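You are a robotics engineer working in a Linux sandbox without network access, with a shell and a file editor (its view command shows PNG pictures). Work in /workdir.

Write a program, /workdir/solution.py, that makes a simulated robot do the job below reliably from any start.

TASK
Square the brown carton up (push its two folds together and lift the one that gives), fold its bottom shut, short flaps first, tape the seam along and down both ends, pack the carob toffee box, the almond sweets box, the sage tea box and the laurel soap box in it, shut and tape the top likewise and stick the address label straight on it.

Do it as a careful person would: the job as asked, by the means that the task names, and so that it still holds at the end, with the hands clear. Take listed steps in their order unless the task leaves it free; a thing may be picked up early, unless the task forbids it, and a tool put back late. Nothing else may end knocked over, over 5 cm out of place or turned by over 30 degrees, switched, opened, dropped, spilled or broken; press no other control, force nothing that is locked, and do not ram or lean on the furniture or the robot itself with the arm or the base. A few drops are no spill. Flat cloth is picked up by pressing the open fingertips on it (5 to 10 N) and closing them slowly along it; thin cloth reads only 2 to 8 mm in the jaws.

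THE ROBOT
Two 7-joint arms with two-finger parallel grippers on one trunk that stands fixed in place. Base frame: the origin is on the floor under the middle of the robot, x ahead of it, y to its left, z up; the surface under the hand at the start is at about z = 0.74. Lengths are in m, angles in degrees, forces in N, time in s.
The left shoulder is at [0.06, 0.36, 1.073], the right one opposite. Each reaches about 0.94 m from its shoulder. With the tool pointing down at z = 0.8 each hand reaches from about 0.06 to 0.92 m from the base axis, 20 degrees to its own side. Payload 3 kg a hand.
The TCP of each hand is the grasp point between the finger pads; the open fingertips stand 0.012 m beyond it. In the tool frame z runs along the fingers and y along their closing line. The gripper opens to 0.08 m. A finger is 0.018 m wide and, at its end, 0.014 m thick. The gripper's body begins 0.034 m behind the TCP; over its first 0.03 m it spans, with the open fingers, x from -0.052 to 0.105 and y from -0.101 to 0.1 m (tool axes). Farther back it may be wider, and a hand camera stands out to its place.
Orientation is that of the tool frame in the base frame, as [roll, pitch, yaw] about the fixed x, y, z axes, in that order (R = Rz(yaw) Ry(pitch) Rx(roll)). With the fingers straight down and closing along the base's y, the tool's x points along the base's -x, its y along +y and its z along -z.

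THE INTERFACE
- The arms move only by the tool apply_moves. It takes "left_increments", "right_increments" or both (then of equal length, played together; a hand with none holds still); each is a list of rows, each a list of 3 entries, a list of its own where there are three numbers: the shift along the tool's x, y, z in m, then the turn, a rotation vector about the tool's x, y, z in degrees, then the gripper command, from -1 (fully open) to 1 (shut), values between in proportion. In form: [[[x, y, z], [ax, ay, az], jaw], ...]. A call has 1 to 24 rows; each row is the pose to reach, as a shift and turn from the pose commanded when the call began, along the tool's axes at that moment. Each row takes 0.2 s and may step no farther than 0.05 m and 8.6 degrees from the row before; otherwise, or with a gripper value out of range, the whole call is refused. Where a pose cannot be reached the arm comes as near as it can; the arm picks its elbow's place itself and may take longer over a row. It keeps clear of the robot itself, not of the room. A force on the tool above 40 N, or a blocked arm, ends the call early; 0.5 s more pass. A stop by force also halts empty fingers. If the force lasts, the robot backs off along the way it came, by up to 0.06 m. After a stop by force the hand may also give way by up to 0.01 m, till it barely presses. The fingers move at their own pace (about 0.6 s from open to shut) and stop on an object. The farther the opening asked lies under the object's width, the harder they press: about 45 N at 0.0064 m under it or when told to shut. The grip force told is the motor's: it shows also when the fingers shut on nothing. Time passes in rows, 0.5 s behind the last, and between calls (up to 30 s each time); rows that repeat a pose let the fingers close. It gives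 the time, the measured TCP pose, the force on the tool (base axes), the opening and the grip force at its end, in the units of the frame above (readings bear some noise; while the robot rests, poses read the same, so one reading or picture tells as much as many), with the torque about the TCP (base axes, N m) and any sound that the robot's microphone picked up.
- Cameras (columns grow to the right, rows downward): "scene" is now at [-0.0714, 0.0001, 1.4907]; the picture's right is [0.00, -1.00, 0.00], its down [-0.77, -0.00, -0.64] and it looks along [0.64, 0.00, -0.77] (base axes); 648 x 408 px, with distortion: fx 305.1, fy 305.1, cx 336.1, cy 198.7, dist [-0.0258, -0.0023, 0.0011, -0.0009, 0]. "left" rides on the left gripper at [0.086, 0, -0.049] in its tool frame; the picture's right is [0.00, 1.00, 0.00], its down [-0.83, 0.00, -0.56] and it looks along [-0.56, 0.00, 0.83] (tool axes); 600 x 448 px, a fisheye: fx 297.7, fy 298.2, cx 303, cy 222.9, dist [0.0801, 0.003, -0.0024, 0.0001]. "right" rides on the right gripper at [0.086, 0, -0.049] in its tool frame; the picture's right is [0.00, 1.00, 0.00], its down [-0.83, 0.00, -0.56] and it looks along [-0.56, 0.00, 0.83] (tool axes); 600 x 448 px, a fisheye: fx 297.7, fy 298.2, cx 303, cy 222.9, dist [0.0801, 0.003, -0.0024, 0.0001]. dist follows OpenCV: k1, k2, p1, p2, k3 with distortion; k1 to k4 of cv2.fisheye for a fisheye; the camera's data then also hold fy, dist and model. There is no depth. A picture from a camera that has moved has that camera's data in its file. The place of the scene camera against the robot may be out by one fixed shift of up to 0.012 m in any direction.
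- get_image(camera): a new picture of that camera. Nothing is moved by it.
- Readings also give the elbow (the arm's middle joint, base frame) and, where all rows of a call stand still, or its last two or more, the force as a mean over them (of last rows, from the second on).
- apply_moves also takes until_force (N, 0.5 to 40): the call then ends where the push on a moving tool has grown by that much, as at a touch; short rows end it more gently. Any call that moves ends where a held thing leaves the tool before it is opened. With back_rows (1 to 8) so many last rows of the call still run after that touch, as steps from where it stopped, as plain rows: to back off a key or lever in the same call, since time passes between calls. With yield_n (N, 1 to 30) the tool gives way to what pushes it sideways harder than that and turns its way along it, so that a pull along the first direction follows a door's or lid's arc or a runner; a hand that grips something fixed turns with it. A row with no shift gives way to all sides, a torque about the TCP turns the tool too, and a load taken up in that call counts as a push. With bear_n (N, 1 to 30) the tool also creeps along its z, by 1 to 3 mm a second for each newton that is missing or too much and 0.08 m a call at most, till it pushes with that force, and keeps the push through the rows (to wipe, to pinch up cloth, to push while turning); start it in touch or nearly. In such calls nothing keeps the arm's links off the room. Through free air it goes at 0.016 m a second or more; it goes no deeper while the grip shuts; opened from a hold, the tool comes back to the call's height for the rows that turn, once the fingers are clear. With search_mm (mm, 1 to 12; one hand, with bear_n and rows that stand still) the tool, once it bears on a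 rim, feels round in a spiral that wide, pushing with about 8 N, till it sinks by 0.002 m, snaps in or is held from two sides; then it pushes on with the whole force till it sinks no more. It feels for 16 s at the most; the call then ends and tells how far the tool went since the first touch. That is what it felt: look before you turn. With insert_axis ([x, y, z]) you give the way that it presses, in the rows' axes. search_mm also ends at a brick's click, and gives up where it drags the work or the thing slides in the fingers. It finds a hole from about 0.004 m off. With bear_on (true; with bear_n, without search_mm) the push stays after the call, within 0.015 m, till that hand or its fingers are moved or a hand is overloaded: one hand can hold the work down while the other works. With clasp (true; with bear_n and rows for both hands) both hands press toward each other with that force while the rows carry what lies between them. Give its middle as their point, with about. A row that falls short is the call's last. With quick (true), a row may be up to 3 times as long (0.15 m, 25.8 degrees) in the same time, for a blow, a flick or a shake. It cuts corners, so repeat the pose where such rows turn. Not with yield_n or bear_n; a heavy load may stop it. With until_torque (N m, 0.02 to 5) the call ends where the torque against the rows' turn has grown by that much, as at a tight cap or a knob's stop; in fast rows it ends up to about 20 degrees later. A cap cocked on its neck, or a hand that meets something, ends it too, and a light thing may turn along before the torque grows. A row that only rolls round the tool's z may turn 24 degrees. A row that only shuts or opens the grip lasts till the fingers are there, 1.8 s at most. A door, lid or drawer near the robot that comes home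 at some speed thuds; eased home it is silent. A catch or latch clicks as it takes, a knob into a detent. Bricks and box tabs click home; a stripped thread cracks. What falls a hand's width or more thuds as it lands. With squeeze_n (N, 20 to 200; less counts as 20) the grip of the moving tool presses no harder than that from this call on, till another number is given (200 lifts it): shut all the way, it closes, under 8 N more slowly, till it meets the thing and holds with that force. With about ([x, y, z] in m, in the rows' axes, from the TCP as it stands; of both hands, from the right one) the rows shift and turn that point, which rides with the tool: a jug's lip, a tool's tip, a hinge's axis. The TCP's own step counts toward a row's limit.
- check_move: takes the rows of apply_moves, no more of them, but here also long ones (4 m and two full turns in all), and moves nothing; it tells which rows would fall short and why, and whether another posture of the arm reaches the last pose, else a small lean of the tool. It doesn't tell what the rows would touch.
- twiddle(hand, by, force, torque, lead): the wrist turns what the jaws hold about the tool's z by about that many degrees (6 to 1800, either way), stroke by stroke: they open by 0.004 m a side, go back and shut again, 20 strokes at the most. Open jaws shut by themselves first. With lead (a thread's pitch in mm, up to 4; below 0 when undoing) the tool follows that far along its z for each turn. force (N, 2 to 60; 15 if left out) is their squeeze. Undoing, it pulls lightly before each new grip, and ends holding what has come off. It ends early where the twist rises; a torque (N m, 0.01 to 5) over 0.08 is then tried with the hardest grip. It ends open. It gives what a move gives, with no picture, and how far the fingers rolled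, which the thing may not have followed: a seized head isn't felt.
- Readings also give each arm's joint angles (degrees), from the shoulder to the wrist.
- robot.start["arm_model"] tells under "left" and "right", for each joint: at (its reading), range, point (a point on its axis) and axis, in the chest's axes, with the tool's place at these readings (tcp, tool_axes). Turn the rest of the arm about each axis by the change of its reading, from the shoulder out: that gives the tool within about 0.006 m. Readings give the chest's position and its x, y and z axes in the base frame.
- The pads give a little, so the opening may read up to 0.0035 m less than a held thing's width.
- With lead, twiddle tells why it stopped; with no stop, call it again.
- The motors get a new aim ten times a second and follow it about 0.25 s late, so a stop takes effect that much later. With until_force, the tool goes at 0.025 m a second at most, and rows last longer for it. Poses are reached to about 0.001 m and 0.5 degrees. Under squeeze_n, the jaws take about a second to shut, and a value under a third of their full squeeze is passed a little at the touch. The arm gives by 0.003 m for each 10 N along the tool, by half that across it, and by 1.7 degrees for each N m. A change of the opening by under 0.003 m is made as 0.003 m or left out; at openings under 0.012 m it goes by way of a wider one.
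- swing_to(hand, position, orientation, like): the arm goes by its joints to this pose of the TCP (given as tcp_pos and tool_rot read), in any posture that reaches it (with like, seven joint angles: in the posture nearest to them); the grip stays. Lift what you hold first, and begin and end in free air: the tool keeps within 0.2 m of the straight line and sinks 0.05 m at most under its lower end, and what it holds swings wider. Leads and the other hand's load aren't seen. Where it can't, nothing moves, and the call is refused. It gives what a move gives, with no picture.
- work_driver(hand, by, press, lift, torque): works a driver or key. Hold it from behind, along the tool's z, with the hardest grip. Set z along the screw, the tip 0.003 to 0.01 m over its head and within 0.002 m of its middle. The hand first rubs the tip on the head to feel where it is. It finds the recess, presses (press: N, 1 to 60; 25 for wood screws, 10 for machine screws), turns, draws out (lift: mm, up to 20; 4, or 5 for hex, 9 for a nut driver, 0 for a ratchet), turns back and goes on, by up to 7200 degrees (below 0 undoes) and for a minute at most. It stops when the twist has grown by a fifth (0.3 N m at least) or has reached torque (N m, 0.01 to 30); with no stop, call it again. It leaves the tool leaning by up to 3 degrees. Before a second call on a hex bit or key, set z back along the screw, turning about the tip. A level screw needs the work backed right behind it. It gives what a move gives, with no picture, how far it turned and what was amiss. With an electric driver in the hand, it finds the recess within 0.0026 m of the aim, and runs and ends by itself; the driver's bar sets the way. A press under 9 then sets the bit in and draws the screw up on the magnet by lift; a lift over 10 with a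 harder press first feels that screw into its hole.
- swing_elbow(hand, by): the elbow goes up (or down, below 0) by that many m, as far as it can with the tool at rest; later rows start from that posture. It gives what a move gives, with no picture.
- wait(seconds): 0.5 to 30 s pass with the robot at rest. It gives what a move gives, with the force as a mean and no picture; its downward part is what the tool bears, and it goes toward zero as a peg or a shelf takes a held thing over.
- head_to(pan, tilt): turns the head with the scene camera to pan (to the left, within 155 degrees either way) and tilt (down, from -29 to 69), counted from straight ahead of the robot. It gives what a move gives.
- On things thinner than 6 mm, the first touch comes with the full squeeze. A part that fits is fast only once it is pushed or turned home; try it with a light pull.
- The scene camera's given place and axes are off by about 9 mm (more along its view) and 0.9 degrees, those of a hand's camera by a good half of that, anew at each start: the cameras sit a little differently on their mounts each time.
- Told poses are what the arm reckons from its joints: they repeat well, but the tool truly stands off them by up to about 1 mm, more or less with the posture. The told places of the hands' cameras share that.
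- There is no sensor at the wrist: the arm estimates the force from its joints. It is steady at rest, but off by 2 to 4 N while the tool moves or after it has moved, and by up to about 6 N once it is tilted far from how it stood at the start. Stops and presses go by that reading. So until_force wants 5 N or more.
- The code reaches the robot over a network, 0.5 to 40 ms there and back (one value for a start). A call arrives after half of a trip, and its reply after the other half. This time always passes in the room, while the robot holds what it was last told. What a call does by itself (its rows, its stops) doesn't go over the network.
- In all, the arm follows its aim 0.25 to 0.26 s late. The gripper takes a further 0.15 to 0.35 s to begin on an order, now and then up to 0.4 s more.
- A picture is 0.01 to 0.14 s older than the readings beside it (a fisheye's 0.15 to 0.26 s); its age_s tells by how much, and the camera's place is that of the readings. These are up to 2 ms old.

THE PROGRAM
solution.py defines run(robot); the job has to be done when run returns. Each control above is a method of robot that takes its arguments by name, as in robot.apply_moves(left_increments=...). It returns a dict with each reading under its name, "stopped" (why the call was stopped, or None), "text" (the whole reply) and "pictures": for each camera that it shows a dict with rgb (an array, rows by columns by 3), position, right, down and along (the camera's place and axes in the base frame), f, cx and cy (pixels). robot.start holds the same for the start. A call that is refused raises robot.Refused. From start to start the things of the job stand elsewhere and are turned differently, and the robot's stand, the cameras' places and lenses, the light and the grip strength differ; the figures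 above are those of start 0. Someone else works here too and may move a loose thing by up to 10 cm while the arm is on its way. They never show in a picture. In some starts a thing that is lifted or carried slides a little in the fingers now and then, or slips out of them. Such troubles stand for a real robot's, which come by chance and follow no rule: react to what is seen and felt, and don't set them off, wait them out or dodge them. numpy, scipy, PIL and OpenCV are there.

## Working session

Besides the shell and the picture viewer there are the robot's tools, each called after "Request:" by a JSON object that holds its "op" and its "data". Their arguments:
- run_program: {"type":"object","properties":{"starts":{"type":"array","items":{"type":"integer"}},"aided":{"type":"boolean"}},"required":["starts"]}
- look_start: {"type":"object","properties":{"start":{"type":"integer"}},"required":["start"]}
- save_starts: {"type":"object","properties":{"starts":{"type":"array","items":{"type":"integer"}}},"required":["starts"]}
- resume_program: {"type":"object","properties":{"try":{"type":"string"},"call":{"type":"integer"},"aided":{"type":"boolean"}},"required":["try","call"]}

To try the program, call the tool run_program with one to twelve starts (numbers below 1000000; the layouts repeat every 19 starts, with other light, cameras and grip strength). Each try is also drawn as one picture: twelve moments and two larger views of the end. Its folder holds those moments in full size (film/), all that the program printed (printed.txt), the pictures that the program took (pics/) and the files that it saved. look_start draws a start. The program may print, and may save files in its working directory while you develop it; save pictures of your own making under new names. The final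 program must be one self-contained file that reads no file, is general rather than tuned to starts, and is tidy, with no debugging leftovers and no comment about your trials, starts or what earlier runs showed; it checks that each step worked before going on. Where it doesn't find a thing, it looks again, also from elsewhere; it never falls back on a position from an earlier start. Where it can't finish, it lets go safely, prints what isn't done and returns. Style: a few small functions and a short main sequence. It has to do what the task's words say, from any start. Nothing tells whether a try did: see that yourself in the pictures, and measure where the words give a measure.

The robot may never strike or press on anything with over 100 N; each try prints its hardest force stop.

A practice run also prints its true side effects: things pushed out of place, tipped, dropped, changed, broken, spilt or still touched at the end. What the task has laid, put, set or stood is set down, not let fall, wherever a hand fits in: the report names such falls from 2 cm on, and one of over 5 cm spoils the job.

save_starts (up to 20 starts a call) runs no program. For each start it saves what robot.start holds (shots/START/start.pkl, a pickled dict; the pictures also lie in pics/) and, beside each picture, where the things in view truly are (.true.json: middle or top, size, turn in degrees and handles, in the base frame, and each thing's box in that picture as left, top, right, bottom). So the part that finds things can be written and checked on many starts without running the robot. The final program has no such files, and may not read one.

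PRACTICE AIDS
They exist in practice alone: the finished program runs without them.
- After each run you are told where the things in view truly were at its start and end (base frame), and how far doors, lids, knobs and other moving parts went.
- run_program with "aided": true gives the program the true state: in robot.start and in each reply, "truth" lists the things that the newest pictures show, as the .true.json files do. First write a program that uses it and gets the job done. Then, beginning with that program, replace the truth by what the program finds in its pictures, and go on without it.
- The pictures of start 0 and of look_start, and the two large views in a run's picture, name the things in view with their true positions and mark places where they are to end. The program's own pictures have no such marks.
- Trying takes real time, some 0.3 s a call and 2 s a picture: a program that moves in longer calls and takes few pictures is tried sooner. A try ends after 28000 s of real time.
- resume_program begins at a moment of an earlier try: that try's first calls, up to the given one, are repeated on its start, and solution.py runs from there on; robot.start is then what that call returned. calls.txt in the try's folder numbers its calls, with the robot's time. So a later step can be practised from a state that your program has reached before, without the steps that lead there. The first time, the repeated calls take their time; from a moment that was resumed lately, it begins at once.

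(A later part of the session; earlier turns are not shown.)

```bash
cd /workdir && cat src/arms.py; cat tmp/lib.py
```

```text
def starts(steps):
    return {h: step[h] for step in steps[::-1] for h in HANDS if h in step}


class Arms:
    """Moves the hands through courses: lists of steps, each with base-frame poses, a pace and jaw openings."""

    def __init__(self, robot):
        self.robot = robot
        self.reading = robot.wait(seconds=0.5)
        self.aimed = {h: self.at(h) for h in HANDS}
        self.opening = {h: 0.08 for h in HANDS}
        self.links = {h: Linkage(robot.start, h) for h in HANDS}
        self.blocks = {}
        self.heard = ""
        self.top_pace = FAST
        self.last_call = time.monotonic()

    def at(self, hand):
        R = Rotation.from_euler("xyz", self.reading[hand + "_tool_rot"], degrees=True)
        return pose(self.reading[hand + "_tcp_pos"], R.as_matrix())

    def width(self, hand):
        return self.reading[hand + "_gripper_width"]

    def force(self, hand):
        return np.array(self.reading[hand + "_force"])

    def joints(self, hand):
        return np.array(self.reading[hand + "_joint angles"])

    def rows(self, hand, path):
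        jaw = float(np.clip(1 - self.opening[hand] / 0.04, -1, 1))
        steps = np.linalg.inv(self.aimed[hand]) @ np.array(path)
        return [[s[:3, 3].tolist(), Rotation.from_matrix(s[:3, :3]).as_rotvec(degrees=True).tolist(), jaw] for s in steps]

    def fill(self, steps, pace):
        """Cuts the legs between steps into rows."""
        paths = {h: [self.aimed[h]] for h in HANDS if any(h in step for step in steps)}
        for step in steps:
            gaps = [gap(paths[h][-1], step[h]) for h in paths if h in step]
            count = int(np.ceil(max(1e-3, *(max(d / pace, a / min(8, 500 * pace)) for d, a in gaps))))
            for h, path in paths.items():
                path += leg(path[-1], step.get(h, path[-1]), count)
        return {h: path[1:] for h, path in paths.items()}

    def move(self, paths, **given):
        """One call of rows; gives the reason why it did not go through, if any."""
        try:
            self.reading = self.robot.apply_moves(**{h + "_increments": self.rows(h, path) for h, path in paths.items()}, **given)
        except self.robot.Refused as refusal:
            return str(refusal)
        self.last_call = time.monotonic()
        self.heard += self.reading.get("heard") or ""
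        gaps = np.array([gap(self.at(h), path[-1]) for h, path in paths.items()])
        stopped = self.reading["stopped"] or ("fell short" if (gaps > [0.018, 6]).any() else None)
        self.aimed.update({h: self.at(h) for h in HANDS} if stopped else {h: path[-1] for h, path in paths.items()})
        return stopped

    def play(self, steps, **given):
        """Goes through a course, which has to go through."""
        for (pace, jaws, wary), alike in groupby(steps, lambda step: (step["pace"], step["jaws"], step["wary"])):
            self.opening.update(jaws)
            touch = dict(until_force=9) if wary else {}
            paths = self.fill(list(alike), min(pace, self.top_pace))
            for first in range(0, len(next(iter(paths.values()))), 24):
                stopped = self.move({h: path[first:first + 24] for h, path in paths.items()}, **given, **touch)
                if stopped:
                    raise Failed(f"a move was stopped ({stopped})")

    def settle(self):
        """Waits till the hands, which touch nothing, stand still, and counts on from where they are."""
        self.reading = self.robot.wait(seconds=0.5)
        self.aimed = {h: self.at(h) for h in HANDS}
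        self.last_call = time.monotonic()

    def keep_in_touch(self):
        """The robot must not be left without a call during long planning."""
        if time.monotonic() > self.last_call + 20:
            self.settle()

    def options(self, hand, steps, touched, anew):
        """A hand's best ways into a course."""
        link, given = self.links[hand], [step[hand] for step in steps if hand in step]
        path = [given[0] if given else self.aimed[hand]]
        for step in steps:
            path.append(step.get(hand, path[-1]))
        blocks, passed = ([b for name, some in self.blocks.items() if (name in touched) == which for b in some] for which in (False, True))
        ways, tracks, marks, costs = link.options(self.joints(hand), self.aimed[hand], path[1:], blocks, passed, given and anew)
        keep = np.argsort(costs - np.minimum(marks, 0.6))[:24]
        return dict(kinds=keep, postures=ways[keep, -4], ways=link.balls(ways[keep]), tracks=link.balls(tracks[keep]),
                    marks=marks[keep] if given else np.ones(1), costs=costs[keep])

    def plan(self, steps, touched=(), margin=0, anew=True):
        """Worth of a course (above 0 if it is safe), and how and in which order the hands get to its start."""
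        self.keep_in_touch()
        left, right = (self.options(h, steps, touched, anew) for h in HANDS)
        lw, rw = left["ways"][:, None], right["ways"][None]
        orders = [np.minimum(apart(lw[:, :, 1:], rw[:, :, :1]), apart(lw[:, :, -1:], rw[:, :, 1:])).min(-1),
                  np.minimum(apart(lw[:, :, :1], rw[:, :, 1:]), apart(lw[:, :, 1:], rw[:, :, -1:])).min(-1)]
        between = np.minimum(apart(left["tracks"][:, None], right["tracks"][None]).min(-1) + 0.01, np.max(orders, 0)) / 0.04
        marks = np.minimum(np.minimum.outer(left["marks"], right["marks"]), between) - margin
        worth = np.where(marks > 0, 3 + np.minimum(marks, 0.5) + 0.15 * marks - np.add.outer(left["costs"], right["costs"]), marks)
        i, j = np.unravel_index(worth.argmax(), worth.shape)
        entries = [(h, found["kinds"][k], found["postures"][k]) for h, found, k in zip(HANDS, (left, right), (i, j))]
        ease = [min(order[i, j], 0.02) + 0.015 * (kind > 1) + 0.01 * order[i, j] for order, (_, kind, _) in zip(orders, entries)]
        return worth[i, j], entries if ease[0] >= ease[1] else entries[::-1]

    def poised(self, steps, touched):
        """Whether the hands are about at the start of a course, in postures that can follow all of it."""
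        return all(close(self.aimed[h], T, 0.02, 8) for h, T in starts(steps).items()) and self.plan(steps, touched, -0.16, False)[0] > 0

    def ready(self, *courses, touched=()):
        """Brings the hands to the start of the best of some courses, in postures that can follow all of it; tells which that is."""
        for attempt in range(4):
            plans = [self.plan(steps, touched, -0.05 * attempt) for steps in courses]
            best = int(np.argmax([worth for worth, _ in plans]))
            first = starts(courses[best])
            self.opening.update({h: jaw for step in courses[best] for h, jaw in step["jaws"].items() if step[h] is first[h]})
            if plans[best][0] > 0 and all(self.enter(h, first[h], kind, q) for h, kind, q in plans[best][1] if h in first):
                self.settle()
                return best
            self.withdraw(attempt)
        raise Failed("the arms find no way to their next place")

    def swing(self, hand, T, posture, splits=3):
        """Takes a hand to a pose by its joints, in halves if the robot finds no way for the whole."""
        angles = Rotation.from_matrix(T[:3, :3]).as_euler("xyz", degrees=True)
        try:
            self.reading = self.robot.swing_to(hand=hand, position=T[:3, 3].tolist(), orientation=angles.tolist(), like=posture.tolist())
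        except self.robot.Refused:
            half = (self.joints(hand) + posture) / 2
            (p,), (R,) = self.links[hand].forward(half[None])[:2]
            return splits and p[2] > 1.05 and self.swing(hand, pose(p, R), half, splits - 1) and self.swing(hand, T, posture, splits - 1)
        self.aimed[hand] = self.at(hand)
        return True

    def enter(self, hand, T, kind, posture):
        """Takes a hand to a pose: straight (kind 0), overhead (1) or by a swing into a posture."""
        up, over = (self.links[hand].raised(end) for end in (self.aimed[hand], T))
        if kind > 1:
            self.play(way(hand, FAST, up))
            if not self.swing(hand, over, posture):
                return False
        self.play(way(hand, FAST, *([up, over, T] if kind == 1 else [T])))
        return True

    def glide(self, hand, pace, *poses, **given):
        """Moves a hand, which may stop short."""
        path = self.fill(way(hand, pace, *poses), min(pace, self.top_pace))[hand]
        any(self.move({hand: path[first:first + 24]}, **given) for first in range(0, len(path), 24))

    def back_off(self, holding=None):
        """Empty hands open, and hands that are low down go back and up."""
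        self.opening.update({h: max(self.opening[h], 0.03) for h in HANDS if h != holding})
        for h in HANDS:
            T = self.aimed[h]
            back = T @ pose(-0.03 * Z * (T[2, 2] < -0.3 and h != holding))
            self.glide(h, EASY, T, T, T, *([back, hovering(back, 0.08)] if T[2, 3] < 0.97 else []))
        self.settle()

    def withdraw(self, variant=0):
        """Both hands go up and out to their own sides; one that is cramped swings there."""
        for h in sorted(HANDS, key=lambda h: -SIDE[h] * self.aimed[h][1, 3]):
            link, here, other = self.links[h], self.aimed[h], other_hand(h)
            up = link.raised(here)
            side = pose([0.48 + 0.02 * variant, -SIDE[h] * (0.51 - 0.1 * variant), up[2, 3] + 0.02 * variant], up[:3, :3])
            for path in ([up, side], [blend(here, up, 0.4), side], [up, blend(up, side, 0.5)], [up]):
                track, mark = link.follow(self.joints(h)[None], [here] + [T for A, B in zip([here] + path, path) for T in leg(A, B, 4)], [])
                if mark[0] > -0.2 and apart(link.balls(track[0, 2:]), self.links[other].balls(self.joints(other))).min() > 0:
                    self.glide(h, FAST, *path)
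                    break
            else:
                self.glide(h, EASY, at_level(here, up[2, 3]))
                if self.aimed[h][2, 3] > 1.02:
                    self.swing(h, pose(side[:3, 3], aim(-Z, -X)), link.zero)
import json,glob,pickle,sys,os
exec(open('/workdir/src/motion.py').read()); exec(open('/workdir/src/reach.py').read()); exec(open('/workdir/src/camera.py').read()); exec(open('/workdir/src/arms.py').read())
np.set_printoptions(precision=4,suppress=True,linewidth=180)
def shot(png):
    d=json.load(open(png[:-4]+'.json')); d['rgb']=cv2.imread(png)[:,:,::-1].copy(); return d
def view(png): return View(shot(png),png[:-4].split('_')[-1])
def ortho(v,o,ex,ey,xr,yr,res=.0005,grid=.02):
    xs=np.arange(xr[0],xr[1],res); ys=np.arange(yr[1],yr[0],-res)
    P=np.asarray(o)+xs[None,:,None]*np.asarray(ex)+ys[:,None,None]*np.asarray(ey)
    im=cv2.remap(v.rgb,v.pixels(P),None,cv2.INTER_LINEAR).astype(np.uint8)[:,:,::-1].copy()
    if grid:
        ov=im.copy()
        for g in np.arange(np.ceil(xr[0]/grid),xr[1]/grid):
            c=int(round((g*grid-xr[0])/res)); cv2.line(ov,(c,0),(c,im.shape[0]),(255,255,0),1); cv2.putText(im,'%d'%round(g*grid*1000),(c+2,10),0,.35,(0,255,255),1);cv2.putText(ov,'%d'%round(g*grid*1000),(c+2,10),0,.35,(0,255,255),1)
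        for g in np.arange(np.ceil(yr[0]/grid),yr[1]/grid):
            c=int(round((yr[1]-g*grid)/res)); cv2.line(ov,(0,c),(im.shape[1],c),(255,255,0),1); cv2.putText(im,'%d'%round(g*grid*1000),(2,c-2),0,.35,(0,255,255),1);cv2.putText(ov,'%d'%round(g*grid*1000),(2,c-2),0,.35,(0,255,255),1)
        im=cv2.addWeighted(im,.75,ov,.25,0)
    return im
def lastrun(): return sorted(glob.glob('/workdir/runs/*'))[-1]
def runpics(d=None,pat=''): return [f for f in sorted(glob.glob((d or lastrun())+'/pics/*'+pat+'.png'),key=lambda f:int(f.split('/')[-1].split('_')[0])) if '/000_' not in f]
exec(open('/workdir/src/strokes.py').read())

S0=pickle.load(open('/workdir/shots/2/start.pkl','rb'))
class Dry:
    def __init__(s): s.start=S0
    def wait(s,**k): return dict(S0)
def dry(ql=None,qr=None):
    a=Arms(Dry())
    for h,q in (('left',ql),('right',qr)):
        if q is not None:
            a.reading[h+'_joint angles']=list(q); p,R=a.links[h].forward(np.array(q,float)[None])[:2]; a.aimed[h]=pose(p[0],R[0])
    return a
def leaflet(x,y,yaw=0): return (pose([x,y,.74],turn(Z,yaw))@pose([.068,0,.133],turn(Y,27)),np.array([.003,.21,.15]))
def from_run(run,n):
    log=pickle.load(open(glob.glob('/workdir/runs/%03d_*'%run)[0]+'/log.pkl','rb')); o=[l for l in log if l[0]<=n and 't' in l[2]][-1][2]
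    return dry(o['left_joint angles'],o['right_joint angles'])
def trace(a,h,steps,q=None):
    L=a.links[h]; q=(a.joints(h) if q is None else np.array(q,float))[None]
    p,R=L.forward(q)[:2]; last=pose(p[0],R[0])
    for st in steps:
        if h in st:
            t,m=L.follow(q,[last,st[h]],[]); q=t[:,-1]; last=st[h]; print(h,last[:3,3].round(3),q[0].round(),m.round(2))
exec(open('/workdir/src/sight.py').read()); exec(open('/workdir/src/layout.py').read())
def truth(n):
    T={}
    for c in ('scene','left','right'):
        t=json.load(open(f'/workdir/shots/{n}/pics/000_{c}.true.json')); t=t if isinstance(t,list) else t.get('things',t); T.update({x['name']:x for x in t})
    return T
def err(P,t,off=0,mod=360):
    if P is None: return 'NONE'
    if t is None: return '?%.2f,%.2f,%d'%(*P[:2,3],bearing(P[:,0]))
    return '%d,%d,%d'%(*np.round((P[:2,3]-t['centre'][:2])*1000),round((bearing(P[:,0])-t['yaw']-off+mod/2)%mod-mod/2))
def parts(L,q,path,blocks=()):
    out=[]; k=0
    for k,(A,B) in enumerate(zip(path,path[1:])):
        d,an=gap(A,B); c=int(np.ceil(max(d/.03,an/6)))
        for i in range(c):
            b=q; q,miss=L.toward(q,blend(A,B,(i+1)/c),3); bl=L.balls(q); arm,hand=bl[:,:13],bl[:,13:]
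            out.append((k+1,np.column_stack([(np.minimum(q-L.limits[0],L.limits[1]-q)-1)/15,1-miss/.002,clearance(arm,ROOM+list(blocks))/.04,clearance(hand,list(blocks)+[L.column])/.02,apart(arm[:,:5],hand)/.03,2-np.abs(q-b).max(1)/18]),q))
    return out
NM=['j1','j2','j3','j4','j5','j6','j7','miss','room','hand','self','jump']
def why(L,path,blocks=(),count=400):
    q=L.postures(path[0],count)
    if not len(q): return -9,'none'
    o=parts(L,q,path,blocks); M=np.array([x[1] for x in o]); best=M.min((0,2)).argmax(); m=M[:,best]; t,c=np.unravel_index(m.argmin(),m.shape)
    return max(m.min(),-9),'%s@%d'%(NM[c],o[t][0])
def duo(a,steps,blocks=(),count=300):
    """best joint mark ignoring the approach, with the reason"""
    res={}
    for h,L in a.links.items():
        path=[[s[h] for s in steps if h in s][0]]
        for s in steps: path.append(s.get(h,path[-1]))
        q=L.postures(path[0],count)
        if not len(q): return -9,h[0]+':none'
        tr,m=L.follow(q,path,list(blocks)); k=np.argsort(-m)[:20]
        if m.max()<0: w=why(L,path,blocks,count); return w[0],h[0]+':'+w[1]
        res[h]=(L.balls(tr[k]),m[k],tr[k],path)
    l,r=res['left'],res['right']; D=apart(l[0][:,None],r[0][None]); B=(D.min(-1)+.01)/.04
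    M=np.minimum(np.minimum.outer(l[1],r[1]),B); i,j=np.unravel_index(M.argmax(),M.shape)
    if B[i,j]<=M[i,j]:
        t=D[i,j].argmin(); d=np.linalg.norm(l[0][i,t,:,None,:3]-r[0][j,t,None,:,:3],axis=-1)-l[0][i,t,:,None,3]-r[0][j,t,None,:,3]
        return M[i,j],'b@%d:%d-%d'%(t,*np.unravel_index(d.argmin(),d.shape))
    h,k=('left',i) if l[1][i]<r[1][j] else ('right',j)
    o=parts(a.links[h],res[h][2][k,:1],res[h][3],blocks); Mm=np.array([x[1][0] for x in o]); t,c=np.unravel_index(Mm.argmin(),Mm.shape)
    return M[i,j],'%s:%s@%d'%(h[0],NM[c],o[t][0])
def restore(run,k,call=None):
    st=pickle.load(open(f'/workdir/runs/{run}/state{k:02d}.pkl','rb')); log=pickle.load(open(f'/workdir/runs/{run}/log.pkl','rb'))
    o=[l for l in log if l[0]<=(call or st['call']) and 't' in l[2]][-1][2]
    class D:
        start=st['first']
        def wait(s,**k): return dict(o)
    a=Arms(D()); a.blocks=st['blocks']; return a,st['scene']
def blame(a,steps,touched=('carton',)):
    for name,bl in a.blocks.items():
        if name not in touched:
            c=float(clearance(swept(steps),bl))
            if c<.03: print('  near',name,round(c,3))
    print('  duo',duo(a,steps,blocks_without(a,*touched)))
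def pics(run):
    d='/workdir/runs/'+run; log=pickle.load(open(d+'/log.pkl','rb')); ns=[l[0] for l in log if l[1]=='get_image']; return dict(zip(ns,runpics(d)[-len(ns):]))
class Map:
    def __init__(s,k=900): s.k=k; s.im=np.full((int(.9*k),int(1.5*k),3),255,np.uint8)
    def px(s,p): return int((.75-p[1])*s.k),int((.95-p[0])*s.k)
    def dot(s,p,c=(0,0,0),r=.004,fill=-1): cv2.circle(s.im,s.px(p),max(1,int(r*s.k)),c,fill)
    def blocks(s,bl):
        for n,some in bl.items():
            for P,h in some:
                c=placed(P,np.array([[1,1,0],[1,-1,0],[-1,-1,0],[-1,1,0]])*h); cv2.polylines(s.im,[np.array([s.px(p) for p in c])],True,(0,0,0),1)
            cv2.putText(s.im,n[:6],s.px(some[0][0][:2,3]),0,.4,(0,0,0),1)
    def table(s,t):
        for x in np.arange(.1,1,.01):
            for y in np.arange(-.8,.8,.01):
                if abs(inside(t,np.array([x,y])))<.005: s.dot((x,y),(200,200,0),.002)
    def save(s,f='tmp/a.png'): cv2.imwrite(f,s.im)
```

```bash
cd /workdir && cat mk.sh src/dev.py src/devrun.py && ./mk.sh 3
```

```text
#!/bin/bash
# mk.sh [stop step] [state.pkl] -> dev solution.py
cd /workdir; cat src/{motion,reach,arms,strokes,camera,sight,layout,scene,job,dev,devrun}.py > solution.py
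python3 - "$@" >> solution.py <<'PY'
import sys,base64,pickle
a=sys.argv[1:]; print('STOP =',(int(a[0]) or None) if a else None)
R=[]
for f in a[1:]:
    st=pickle.load(open(f,'rb')); log=pickle.load(open(f.rsplit('/',1)[0]+'/log.pkl','rb')); t=[l[2]['t'] for l in log if l[0]<=st['call'] and 't' in l[2]][-1]
    R.append((t,base64.b64encode(open(f,'rb').read()).decode())); print(f,'call',st['call'],'t',t,file=sys.stderr)
print('RESUME =',repr(R))
PY
[ -n "$EXTRA" ] && cat $EXTRA >> solution.py
python3 -m py_compile solution.py && python3 -m pyflakes solution.py 2>/dev/null | head

# ---------------- dev helpers ----------------
import pickle, time
np.set_printoptions(precision=4, suppress=True, linewidth=200)
import builtins
LOG = open('log.txt', 'w')
def print(*a, **k):
    builtins.print(*a, **k, file=LOG); LOG.flush()
class Spy:
    def __init__(s, robot):
        s.r = robot; s.start = robot.start; s.Refused = robot.Refused; s.n = 0; s.truth = {}; s.log = []; s.verbose = True
        s.take(robot.start)
        s.first = robot.start if 'arm_model' in robot.start else MODEL
    def take(s, o):
        s.fresh = {t['name'].replace('brown carton ', ''): t for t in o.get('truth', [])}
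        s.truth.update(s.fresh)
    def __getattr__(s, name):
        def call(**k):
            try: o = getattr(s.r, name)(**k)
            except s.Refused as e: print('  REFUSED', str(e)[:330]); raise
            s.n += 1; s.take(o)
            s.log.append((s.n, name, {a: b for a, b in o.items() if a not in ('pictures', 'text')}))
            if s.verbose and 't' in o:
                hs = [h for h in HANDS if h + '_increments' in k or k.get('hand') == h] or HANDS
                f = lambda v, d=3: '[' + ' '.join(f'{x:.{d}f}' for x in v) + ']'
                extra = [l for l in o['text'].split('\n') if not l.startswith(('t:', 'left_', 'right_', 'chest', 'head', 'left joints', 'right joints', 'stops so far'))]
                extra = [l[:130] for l in extra]
                print(f"#{s.n} {o['t']:.0f}s {name[:5]}", *[f"{h[0].upper()}{f(o[h+'_tcp_pos'])} F{f(o[h+'_force'],1)} w{o[h+'_gripper_width']*1000:.0f}" + (f" q{f(o[h+'_joint angles'],0)}" if s.verbose > 1 else '') for h in hs], s.angles(), *extra)
            elif s.verbose and name == 'get_image':
                print(f"#{s.n} pic {k['camera']}", s.angles())
            return o
        return call
    def angles(s):
        return ' '.join(''.join(w[0] for w in n.split()[:2]) + f"{t['now']:.1f}" for n, t in sorted(s.fresh.items()) if 'now' in t)
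    def show(s, *names):
        for n, t in s.fresh.items():
            if any(m in n for m in names): print('   ', {a: b for a, b in t.items() if a != 'box'})
    def save(s):
        pickle.dump(s.log, open('log.pkl', 'wb'))

def run(robot):
    spy = Spy(robot)
    try:
        main(spy)
    except Exception:
        import traceback; print(traceback.format_exc()); builtins.print(traceback.format_exc()[-600:])
    spy.save()
    print('END', spy.n)

CAM = np.array([[0, 1, 0], [-.8266, 0, -.5628], [-.5628, 0, .8266]]).T
def eye_pose(cam, target, right):
    cam = np.array(cam, float); al = unit(np.array(target) - cam)
    r = unit(np.array(right, float) - al * np.dot(right, al)); R = np.array([r, np.cross(al, r), al]).T @ CAM.T
    u, _, vt = np.linalg.svd(R); R = u @ vt
    return pose(cam - R @ np.array([.086, 0, -.049]), R)

MODEL={'arm_model': {'left': {'at': [6.88, 0.76, 2.13, 116.18, -0.03, 63.05, 9.04], 'range': [[-164.0, 164.0], [-99.0, 99.0], [-164.0, 164.0], [6.0, 174.0], [-164.0, 164.0], [-33.0, 179.0], [-209.0, 119.0]], 'point': [[0.06, 0.36, 0.0], [0.06, 0.36, 0.0], [0.0642, 0.3595, 0.316], [0.1456, 0.3466, 0.3149], [0.5207, 0.287, 0.2144], [0.5207, 0.287, 0.2144], [0.6076, 0.2732, 0.1075]], 'axis': [[0.0, 0.0, -1.0], [0.1198, 0.9928, 0.0], [-0.0132, 0.0016, -0.9999], [0.1567, 0.9876, -0.0005], [-0.8804, 0.1399, 0.4531], [0.157, 0.9876, 0.0], [-0.0002, 0.0001, 1.0]], 'slides': [False, False, False, False, False, False, False], 'tcp': [0.6076, 0.2732, 0.0075], 'tool_axes': [[-1.0, -0.0002, -0.0002], [-0.0002, 1.0, -0.0001], [0.0002, -0.0001, -1.0]]}, 'right': {'at': [10.23, -3.97, 4.94, 135.65, 0.46, 48.3, 14.88], 'range': [[-164.0, 164.0], [-99.0, 99.0], [-164.0, 164.0], [6.0, 174.0], [-164.0, 164.0], [-33.0, 179.0], [-209.0, 119.0]], 'point': [[0.06, -0.36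, 0.0], [0.06, -0.36, 0.0], [0.0385, -0.3639, 0.3152], [0.1179, -0.3423, 0.3209], [0.4479, -0.2542, 0.1271], [0.4479, -0.2542, 0.1271], [0.533, -0.2316, 0.0201]], 'axis': [[0.0, 0.0, 1.0], [-0.1775, 0.9841, 0.0], [-0.0682, -0.0123, 0.9976], [-0.2614, 0.9652, -0.006], [0.7218, 0.1913, -0.6652], [-0.2563, 0.9666, 0.0], [0.0001, 0.0, -1.0]], 'slides': [False, False, False, False, False, False, False], 'tcp': [0.533, -0.2316, -0.0799], 'tool_axes': [[-1.0, 0.0005, -0.0001], [0.0005, 1.0, 0.0], [0.0001, 0.0, -1.0]]}}, 'chest position': [-0.0001, 0.0001, 1.073], 'chest axes': [[1.0, 0.0004, 0.0], [-0.0004, 1.0, 0.0], [0.0, 0.0, 1.0]]}

# ---------------- dev run ----------------
import base64, traceback
def _mm(v): return '[' + ' '.join('%.0f' % (1000 * x) for x in v) + ']'
def _f(T): return '(%.3f,%.3f,%.0f)' % (*T[:2, 3], bearing(T[:, 0]))
def _wrap(cls, name, after):
    old = getattr(cls, name) if isinstance(cls, type) else cls[name]
    def new(*a, **k):
        t0 = time.process_time(); out = old(*a, **k); after(out, time.process_time() - t0, *a, **k); return out
    setattr(cls, name, new) if isinstance(cls, type) else cls.__setitem__(name, new)
SPY = None; LAST = {}
def _note(out, dt, s, name, T):
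    t = SPY.fresh.get({'label': 'address label', 'tape gun': 'red tape gun'}.get(name, name)); e = ''
    if t and name != 'leaflet': e = 'err%s %.1f' % (_mm(T[:2, 3] - t['centre'][:2]), (bearing(T[:, 0]) - t['yaw'] - 90 * (name == 'label') + 90) % 180 - 90)
    print('  note', name[:6], _f(T), e)
def _true_carton(s):
    t = SPY.truth.get('brown carton')
    if not t: return ''
    c = np.array(t['centre']); loc = (c - s.carton[:3, 3]) @ s.carton[:3, :3]
    if s.shape is not lying: loc[1] -= np.sign(loc[1]) * .077
    return 'err%s yaw%.1f tilt%s' % (_mm(loc[:2]), (t['yaw'] - bearing(s.carton[:, 0]) + 90) % 180 - 90, t['tilt']) + ' ' + ' '.join(''.join(w[0] for w in n.split()[:2]) + '%.0f' % v['now'] for n, v in sorted(SPY.truth.items()) if 'now' in v and (abs(v['now']) > 2.5) and n not in ('back wall', 'right wall'))
def _look(out, dt, s, *o): print('  look', [n for n, v in SHAPES.items() if v is s.shape][0], _f(s.carton), np.round(s.angles).astype(int), 'sh%.2f' % LAST['share'], _true_carton(s), '%.0fs' % dt)
def _fit(out, dt, *a): LAST['share'] = out[1]; LAST.setdefault('all', []).append(round(float(out[1]), 2))
def _ready(out, dt, s, *c, **k): print('  ready', out, '/', len(c), LAST.get('plans', [])[-len(c):][out], '%.0fs' % dt); LAST['plans'] = []
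def _plan(out, dt, s, *a, **k): LAST.setdefault('plans', []).append('%.2f %s' % (out[0], ''.join(h[0] + str(min(int(kind), 2)) for h, kind, q in out[1])))
def _enter(out, dt, s, hand, T, kind, q):
    if kind > 1 or not out:
        last = [o for n, name, o in SPY.log if name == 'swing_to']
        print('  enter', hand, out, 'dq', (last[-1][hand + '_joint angles'] - q).round().astype(int) if out else '', q.round().astype(int))
_wrap(Arms, 'poised', lambda out, *a: out or print('  NOT POISED', LAST.get('plans', [])[-1:]))
_wrap(Scene, 'note', _note); _wrap(Scene, 'look', _look); _wrap(globals(), 'fit_carton', _fit); _wrap(Arms, 'ready', _ready); _wrap(Arms, 'plan', _plan); _wrap(Arms, 'enter', _enter)
_wrap(Arms, 'withdraw', lambda *a: print('  WITHDRAW', LAST.get('plans', [])[-8:], LAST.get('all', [])[-3:]))
_wrap(globals(), 'choose_bench', lambda out, dt, *a: print('  bench', _f(out[0]), 'lean %.0f of %.0f' % (out[1], a[-1]), '%.0fs' % dt))
for _n in ('choose_opening',): _wrap(globals(), _n, lambda out, dt, *a, n=_n: print(' ', n, _f(out), '%.0fs' % dt))
_wrap(globals(), 'choose_route', lambda out, dt, *a: print('  route', *map(_f, out), '%.0fs' % dt))
_wrap(globals(), 'camera_mounts', lambda out, dt, *a: print('  mounts', *[_mm(T[:3, 3]) + str(Rotation.from_matrix(T[:3, :3]).as_rotvec(degrees=True).round(1)) for T in out.values()]))
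def _grip(out, dt, view):
    T = ARMS.at('right'); t = SPY.fresh.get('red tape gun'); f = lambda c, h: '%s ry%.0f' % (_mm(c), np.degrees(np.arctan2((c - h)[2], (h - c)[0])))
    print('  grip', _mm(out), 'true', t and f(*placed(np.linalg.inv(T), [t['centre'], t['handles'][0]])))
_wrap(globals(), 'handle_distances', _grip)
_wrap(Strip, 'push', lambda out, dt, s, n: print('  push %.1f' % out, _mm(placed(np.linalg.inv(s.C), s.roller())), 'C', _mm(s.C[:3, 3])))
_wrap(globals(), 'let_go', lambda *a: print('  LET GO done'))
_init = Failed.__init__
def _failed(s, *a):
    _init(s, *a); print('  FAILED', str(a[0])[:150], *['%s:%d' % (f.name, f.lineno) for f in traceback.extract_stack()[:-1] if f.name not in ('new', 'check') and f.filename.endswith('solution.py')][-5:], LAST.get('plans', [])[-4:], LAST.get('all', [])[-4:]); TROUBLES.append(str(a[0])[:60])
Failed.__init__ = _failed; TROUBLES = []
SHAPES = {'lying': lying, 'bottom': BOTTOM_UP, 'top': TOP_UP, 'end': on_end}
def _state(scene, k):
    a = scene.arms
    d = {n: v for n, v in scene.__dict__.items() if n not in ('arms', 'shape', 'states')}
    return dict(k=k, scene=d, shape=[n for n, v in SHAPES.items() if v is scene.shape], blocks=a.blocks, opening=a.opening, aimed=a.aimed, first={n: SPY.first[n] for n in ('arm_model', 'chest position', 'chest axes')})
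def run(robot):
    global SPY, ARMS
    SPY = spy = Spy(robot); first = 0; now = robot.wait(seconds=0.5)['t'] if RESUME else 0; state = pickle.loads(base64.b64decode(min(RESUME, key=lambda r: abs(r[0] + 0.6 - now))[1])) if RESUME else None; spy.n += bool(RESUME)
    if state: spy.first = state['first']
    spy.start = spy.first; ARMS = arms = Arms(spy); scene = Scene(arms); result = 'DONE'
    if state:
        scene.__dict__.update(state['scene']); scene.shape = SHAPES[state['shape'][0]]; arms.blocks, arms.opening, first = state['blocks'], state['opening'], state['k']; scene.states = [(scene.shape, scene.angles)]; scene.hold(scene.held, scene.holder, scene.grip)
    try:
        for k, step in list(enumerate(STEPS))[first:STOP]:
            print('STEP', k, step.__name__, 'call', spy.n, 't', arms.reading['t']); pickle.dump(dict(_state(scene, k), call=spy.n), open('state%02d.pkl' % k, 'wb'))
            result = 'in ' + step.__name__; insist(step, scene); result = 'DONE'
        if STOP: pickle.dump(dict(_state(scene, STOP), call=spy.n), open('state%02d.pkl' % STOP, 'wb'))
        finish(scene)
    except Exception as e:
        print(*['%s:%d' % (f.name, f.lineno) for f in traceback.extract_tb(e.__traceback__) if f.name != 'new']); print(LAST.get('plans', [])[-8:], LAST.get('all', [])[-5:]); result += ' ' + repr(e)
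        for c in CAMERAS: spy.get_image(camera=c)
    spy.save(); print('END', spy.n, result); builtins.print(result[:100], TROUBLES)
```

Request:
{"op": "run_program", "data": {"starts": [65,66,67,69], "aided": true}}

```text
start 65: the program ran to its end; ended at 174 s after 95 calls; force stops 0; side effects: none; picture: runs/095_start65/film.png
truly, at the start (base frame, m): brown carton middle [0.485, -0.14, 0.742], turned -119.0 degrees; carob toffee box middle [0.36, 0.062, 0.756], turned -75.0 degrees; brown carton inside top [0.451, -0.121, 0.818], turned -119.0 degrees; almond sweets box middle [0.424, 0.171, 0.758], turned 0.0 degrees; sage tea box middle [0.429, 0.303, 0.76], turned -130.0 degrees; laurel soap box middle [0.499, 0.069, 0.755], turned -133.0 degrees; address label middle [0.605, 0.061, 0.815], turned -87.0 degrees; brown carton back top flap middle [0.485, -0.312, 0.751], turned to 0.0 degrees (shut 90.0, open 0.0); label feeder middle [0.631, 0.063, 0.777], turned -87.0 degrees; brown carton front top flap middle [0.558, -0.181, 0.742], turned to 0.0 degrees (shut 90.0, open 0.0); brown carton left top flap middle [0.567, -0.157, 0.748], turned to 0.0 degrees (shut 90.0, open 0.0); brown carton back wall middle [0.412, -0.271, 0.751], turned to 178.0 degrees (shut 90.0, open 0.0); red tape gun middle [0.54, -0.532, 0.769], turned -4.0 degrees; brown carton left wall middle [0.497, -0.118, 0.748], turned to 2.0 degrees (shut 90.0, open 0.0); brown carton back bottom flap middle [0.339, -0.23, 0.751], turned to 0.0 degrees (shut 90.0, open 0.0); leaflet middle [0.81, -0.104, 0.873], turned -91.0 degrees
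truly, at the end (base frame, m): brown carton middle [0.485, -0.14, 0.742], turned -119.0 degrees; carob toffee box middle [0.562, 0.26, 0.756], turned 1.0 degrees; brown carton inside top [0.451, -0.121, 0.818], turned -119.0 degrees; almond sweets box middle [0.424, 0.171, 0.758], turned 0.0 degrees; sage tea box middle [0.429, 0.303, 0.76], turned -130.0 degrees; laurel soap box middle [0.499, 0.069, 0.755], turned -133.0 degrees; address label middle [0.605, 0.061, 0.815], turned -87.0 degrees; red tape gun middle [0.54, -0.532, 0.769], turned -4.0 degrees
truly, parts that move: brown carton back top flap turns from 90 (shut) to 0 (open) degrees: 0 at the start, 0 to 0 on the way, 0 at the end; brown carton front top flap turns from 90 (shut) to 0 (open) degrees: 0 at the start, 0 to 0 on the way, 0 at the end; brown carton left top flap turns from 90 (shut) to 0 (open) degrees: 0 at the start, 0 to 0 on the way, 0 at the end; brown carton back wall turns from 90 (shut) to 0 (open) degrees: 178 at the start, 178 to 178 on the way, 178 at the end; brown carton left wall turns from 90 (shut) to 0 (open) degrees: 2 at the start, 2 to 2 on the way, 2 at the end; brown carton back bottom flap turns from 90 (shut) to 0 (open) degrees: 0 at the start, 0 to 0 on the way, 0 at the end; brown carton front bottom flap turns from 90 (shut) to 0 (open) degrees: 0 at the start, 0 to 0 on the way, 0 at the end; brown carton left bottom flap turns from 90 (shut) to 0 (open) degrees: 0 at the start, 0 to 0 on the way, 0 at the end
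in lay_out GivenUp() ['there is no room to push the laurel soap box free', 'there is no room to push the laurel soap box free', 'there is no room to push the laurel soap box free', 'there is no room to push the laurel soap box free']

start 66: the program ran to its end; ended at 232 s after 136 calls; force stops 0; side effects: none; picture: runs/095_start66/film.png
truly, at the start (base frame, m): brown carton middle [0.385, -0.112, 0.742], turned -72.0 degrees; carob toffee box middle [0.375, 0.104, 0.756], turned 130.0 degrees; brown carton inside top [0.348, -0.124, 0.818], turned -72.0 degrees; almond sweets box middle [0.346, 0.261, 0.758], turned -72.0 degrees; sage tea box middle [0.552, 0.095, 0.76], turned 80.0 degrees; laurel soap box middle [0.452, 0.247, 0.755], turned 108.0 degrees; address label middle [0.586, 0.231, 0.815], turned -101.0 degrees; label feeder middle [0.612, 0.226, 0.777], turned -101.0 degrees; brown carton back top flap middle [0.512, -0.227, 0.751], turned to 0.0 degrees (shut 90.0, open 0.0); brown carton back wall middle [0.433, -0.254, 0.751], turned to 178.0 degrees (shut 90.0, open 0.0); brown carton front top flap middle [0.465, -0.085, 0.742], turned to 0.0 degrees (shut 90.0, open 0.0); brown carton left top flap middle [0.453, -0.063, 0.748], turned to 0.0 degrees (shut 90.0, open 0.0); leaflet middle [0.817, -0.207, 0.873], turned -88.0 degrees; red tape gun middle [0.498, -0.414, 0.769], turned 27.0 degrees; brown carton left wall middle [0.377, -0.088, 0.748], turned to 2.0 degrees (shut 90.0, open 0.0); brown carton back bottom flap middle [0.353, -0.28, 0.751], turned to 0.0 degrees (shut 90.0, open 0.0)
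truly, at the end (base frame, m): carob toffee box middle [0.459, 0.381, 0.756], turned 180.0 degrees; brown carton inside top [0.348, -0.124, 0.818], turned -72.0 degrees; almond sweets box middle [0.346, 0.261, 0.758], turned -72.0 degrees; sage tea box middle [0.6, 0.42, 0.76], turned 0.0 degrees; laurel soap box middle [0.452, 0.247, 0.755], turned 108.0 degrees; address label middle [0.586, 0.231, 0.815], turned -101.0 degrees; label feeder middle [0.612, 0.226, 0.777], turned -101.0 degrees; brown carton left top flap middle [0.453, -0.063, 0.748], turned to 0.0 degrees (shut 90.0, open 0.0); brown carton left wall middle [0.377, -0.088, 0.748], turned to 2.0 degrees (shut 90.0, open 0.0); brown carton front top flap middle [0.465, -0.085, 0.742], turned to 0.0 degrees (shut 90.0, open 0.0); brown carton left bottom flap middle [0.301, -0.113, 0.748], turned to 0.0 degrees (shut 90.0, open 0.0); red tape gun middle [0.498, -0.414, 0.769], turned 27.0 degrees; brown carton front bottom flap middle [0.306, -0.138, 0.742], turned to 0.0 degrees (shut 90.0, open 0.0)
truly, parts that move: brown carton back top flap turns from 90 (shut) to 0 (open) degrees: 0 at the start, 0 to 0 on the way, 0 at the end; brown carton back wall turns from 90 (shut) to 0 (open) degrees: 178 at the start, 178 to 178 on the way, 178 at the end; brown carton front top flap turns from 90 (shut) to 0 (open) degrees: 0 at the start, 0 to 0 on the way, 0 at the end; brown carton left top flap turns from 90 (shut) to 0 (open) degrees: 0 at the start, 0 to 0 on the way, 0 at the end; brown carton left wall turns from 90 (shut) to 0 (open) degrees: 2 at the start, 2 to 2 on the way, 2 at the end; brown carton back bottom flap turns from 90 (shut) to 0 (open) degrees: 0 at the start, 0 to 0 on the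 way, 0 at the end; brown carton left bottom flap turns from 90 (shut) to 0 (open) degrees: 0 at the start, 0 to 0 on the way, 0 at the end; brown carton front bottom flap turns from 90 (shut) to 0 (open) degrees: 0 at the start, 0 to 0 on the way, 0 at the end
in lay_out GivenUp() ['the hands do not get to the almond sweets box', 'a move was stopped (fell short)', 'a move was stopped (fell short)', 'a move was stopped (fell short)']

start 67: the program ran to its end; ended at 234 s after 144 calls; force stops 0; side effects: none; picture: runs/095_start67/film.png
truly, at the start (base frame, m): brown carton middle [0.416, -0.182, 0.742], turned -20.0 degrees; carob toffee box middle [0.502, 0.068, 0.756], turned -11.0 degrees; brown carton inside top [0.403, -0.219, 0.818], turned -20.0 degrees; almond sweets box middle [0.393, 0.173, 0.758], turned -2.0 degrees; sage tea box middle [0.381, 0.027, 0.76], turned -57.0 degrees; laurel soap box middle [0.513, 0.165, 0.755], turned 71.0 degrees; address label middle [0.631, 0.047, 0.815], turned -74.0 degrees; brown carton back bottom flap middle [0.528, -0.313, 0.751], turned to 0.0 degrees (shut 90.0, open 0.0); brown carton back wall middle [0.557, -0.234, 0.751], turned to 178.0 degrees (shut 90.0, open 0.0); red tape gun middle [0.479, -0.516, 0.769], turned -4.0 degrees; brown carton front bottom flap middle [0.387, -0.261, 0.742], turned to 0.0 degrees (shut 90.0, open 0.0); brown carton back top flap middle [0.586, -0.156, 0.751], turned to 0.0 degrees (shut 90.0, open 0.0); brown carton right top flap middle [0.608, -0.168, 0.744], turned to -0.0 degrees (shut 90.0, open 0.0); brown carton left bottom flap middle [0.365, -0.248, 0.748], turned to 0.0 degrees (shut 90.0, open 0.0); label feeder middle [0.656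, 0.055, 0.777], turned -74.0 degrees; brown carton left wall middle [0.393, -0.173, 0.748], turned to 2.0 degrees (shut 90.0, open 0.0)
truly, at the end (base frame, m): carob toffee box middle [0.46, 0.421, 0.756], turned 0.0 degrees; brown carton inside top [0.422, -0.141, 0.819], turned -77.0 degrees; almond sweets box middle [0.6, 0.279, 0.758], turned 0.0 degrees; sage tea box middle [0.46, 0.299, 0.76], turned 0.0 degrees; laurel soap box middle [0.513, 0.165, 0.755], turned 71.0 degrees; address label middle [0.631, 0.047, 0.815], turned -74.0 degrees; red tape gun middle [0.479, -0.516, 0.769], turned -4.0 degrees; brown carton right bottom flap middle [0.424, -0.32, 0.744], turned to -0.1 degrees (shut 90.0, open 0.0); brown carton back bottom flap middle [0.414, -0.297, 0.751], turned to 0.5 degrees (shut 90.0, open 0.0)
truly, parts that move: brown carton back bottom flap turns from 90 (shut) to 0 (open) degrees: 0 at the start, 0 to 0.6 on the way, 0.5 at the end; brown carton back wall turns from 90 (shut) to 0 (open) degrees: 178 at the start, 178 to 178 on the way, 178 at the end; brown carton front bottom flap turns from 90 (shut) to 0 (open) degrees: 0 at the start, 0 to 0 on the way, 0 at the end; brown carton back top flap turns from 90 (shut) to 0 (open) degrees: 0 at the start, 0 to 0.6 on the way, 0.5 at the end; brown carton right top flap turns from 90 (shut) to 0 (open) degrees: -0 at the start, -0 to -0 on the way, -0 at the end; brown carton left bottom flap turns from 90 (shut) to 0 (open) degrees: 0 at the start, 0 to 0 on the way, 0 at the end; brown carton left wall turns from 90 (shut) to 0 (open) degrees: 2 at the start, 2 to 2 on the way, 2 at the end; brown carton front top flap turns from 90 (shut) to 0 (open) degrees: 0 at the start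, 0 to 0 on the way, 0 at the end
DONE ['a move was stopped (stopped in row 7 (left hand): the held t']

start 69: the program ran to its end; ended at 181 s after 110 calls; force stops 0; side effects: none; picture: runs/095_start69/film.png
truly, at the start (base frame, m): brown carton middle [0.587, -0.189, 0.742], turned -70.0 degrees; carob toffee box middle [0.486, 0.011, 0.756], turned -21.0 degrees; brown carton inside top [0.55, -0.202, 0.818], turned -70.0 degrees; almond sweets box middle [0.39, 0.108, 0.758], turned 156.0 degrees; sage tea box middle [0.546, 0.126, 0.76], turned 172.0 degrees; laurel soap box middle [0.657, 0.19, 0.755], turned -46.0 degrees; address label middle [0.684, 0.038, 0.815], turned -104.0 degrees; brown carton left bottom flap middle [0.503, -0.192, 0.748], turned to 0.0 degrees (shut 90.0, open 0.0); brown carton front bottom flap middle [0.508, -0.217, 0.742], turned to 0.0 degrees (shut 90.0, open 0.0); brown carton back bottom flap middle [0.559, -0.359, 0.751], turned to 0.0 degrees (shut 90.0, open 0.0); brown carton left wall middle [0.579, -0.166, 0.748], turned to 2.0 degrees (shut 90.0, open 0.0); brown carton back wall middle [0.638, -0.33, 0.751], turned to 178.0 degrees (shut 90.0, open 0.0); label feeder middle [0.71, 0.032, 0.777], turned -104.0 degrees; brown carton left top flap middle [0.654, -0.139, 0.748], turned to 0.0 degrees (shut 90.0, open 0.0); brown carton front top flap middle [0.666, -0.161, 0.742], turned to 0.0 degrees (shut 90.0, open 0.0); brown carton back top flap middle [0.716, -0.302, 0.751], turned to 0.0 degrees (shut 90.0, open 0.0)
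truly, at the end (base frame, m): brown carton middle [0.461, -0.161, 0.742], turned -84.0 degrees; carob toffee box middle [0.461, 0.36, 0.756], turned 0.0 degrees; brown carton inside top [0.422, -0.165, 0.818], turned -84.0 degrees; almond sweets box middle [0.46, 0.24, 0.758], turned 0.0 degrees; sage tea box middle [0.546, 0.126, 0.76], turned 172.0 degrees; laurel soap box middle [0.657, 0.19, 0.755], turned -46.0 degrees; address label middle [0.684, 0.038, 0.815], turned -104.0 degrees; red tape gun middle [0.637, -0.582, 0.769], turned -11.0 degrees; brown carton right wall middle [0.479, -0.335, 0.744], turned to 2.0 degrees (shut 90.0, open 0.0); brown carton right bottom flap middle [0.399, -0.343, 0.744], turned to -0.0 degrees (shut 90.0, open 0.0); brown carton back wall middle [0.476, -0.31, 0.751], turned to 178.0 degrees (shut 90.0, open 0.0); brown carton back bottom flap middle [0.393, -0.318, 0.751], turned to 0.0 degrees (shut 90.0, open 0.0); brown carton right top flap middle [0.558, -0.327, 0.744], turned to -0.0 degrees (shut 90.0, open 0.0); brown carton back top flap middle [0.56, -0.301, 0.751], turned to 0.0 degrees (shut 90.0, open 0.0)
truly, parts that move: brown carton left bottom flap turns from 90 (shut) to 0 (open) degrees: 0 at the start, 0 to 0.1 on the way, 0.1 at the end; brown carton front bottom flap turns from 90 (shut) to 0 (open) degrees: 0 at the start, 0 to 0 on the way, 0 at the end; brown carton back bottom flap turns from 90 (shut) to 0 (open) degrees: 0 at the start, 0 to 0 on the way, 0 at the end; brown carton left wall turns from 90 (shut) to 0 (open) degrees: 2 at the start, 2 to 2 on the way, 2 at the end; brown carton back wall turns from 90 (shut) to 0 (open) degrees: 178 at the start, 178 to 178 on the way, 178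 at the end; brown carton left top flap turns from 90 (shut) to 0 (open) degrees: 0 at the start, 0 to 0 on the way, 0 at the end; brown carton front top flap turns from 90 (shut) to 0 (open) degrees: 0 at the start, 0 to 0 on the way, 0 at the end; brown carton back top flap turns from 90 (shut) to 0 (open) degrees: 0 at the start, 0 to 0 on the way, 0 at the end
DONE []
```

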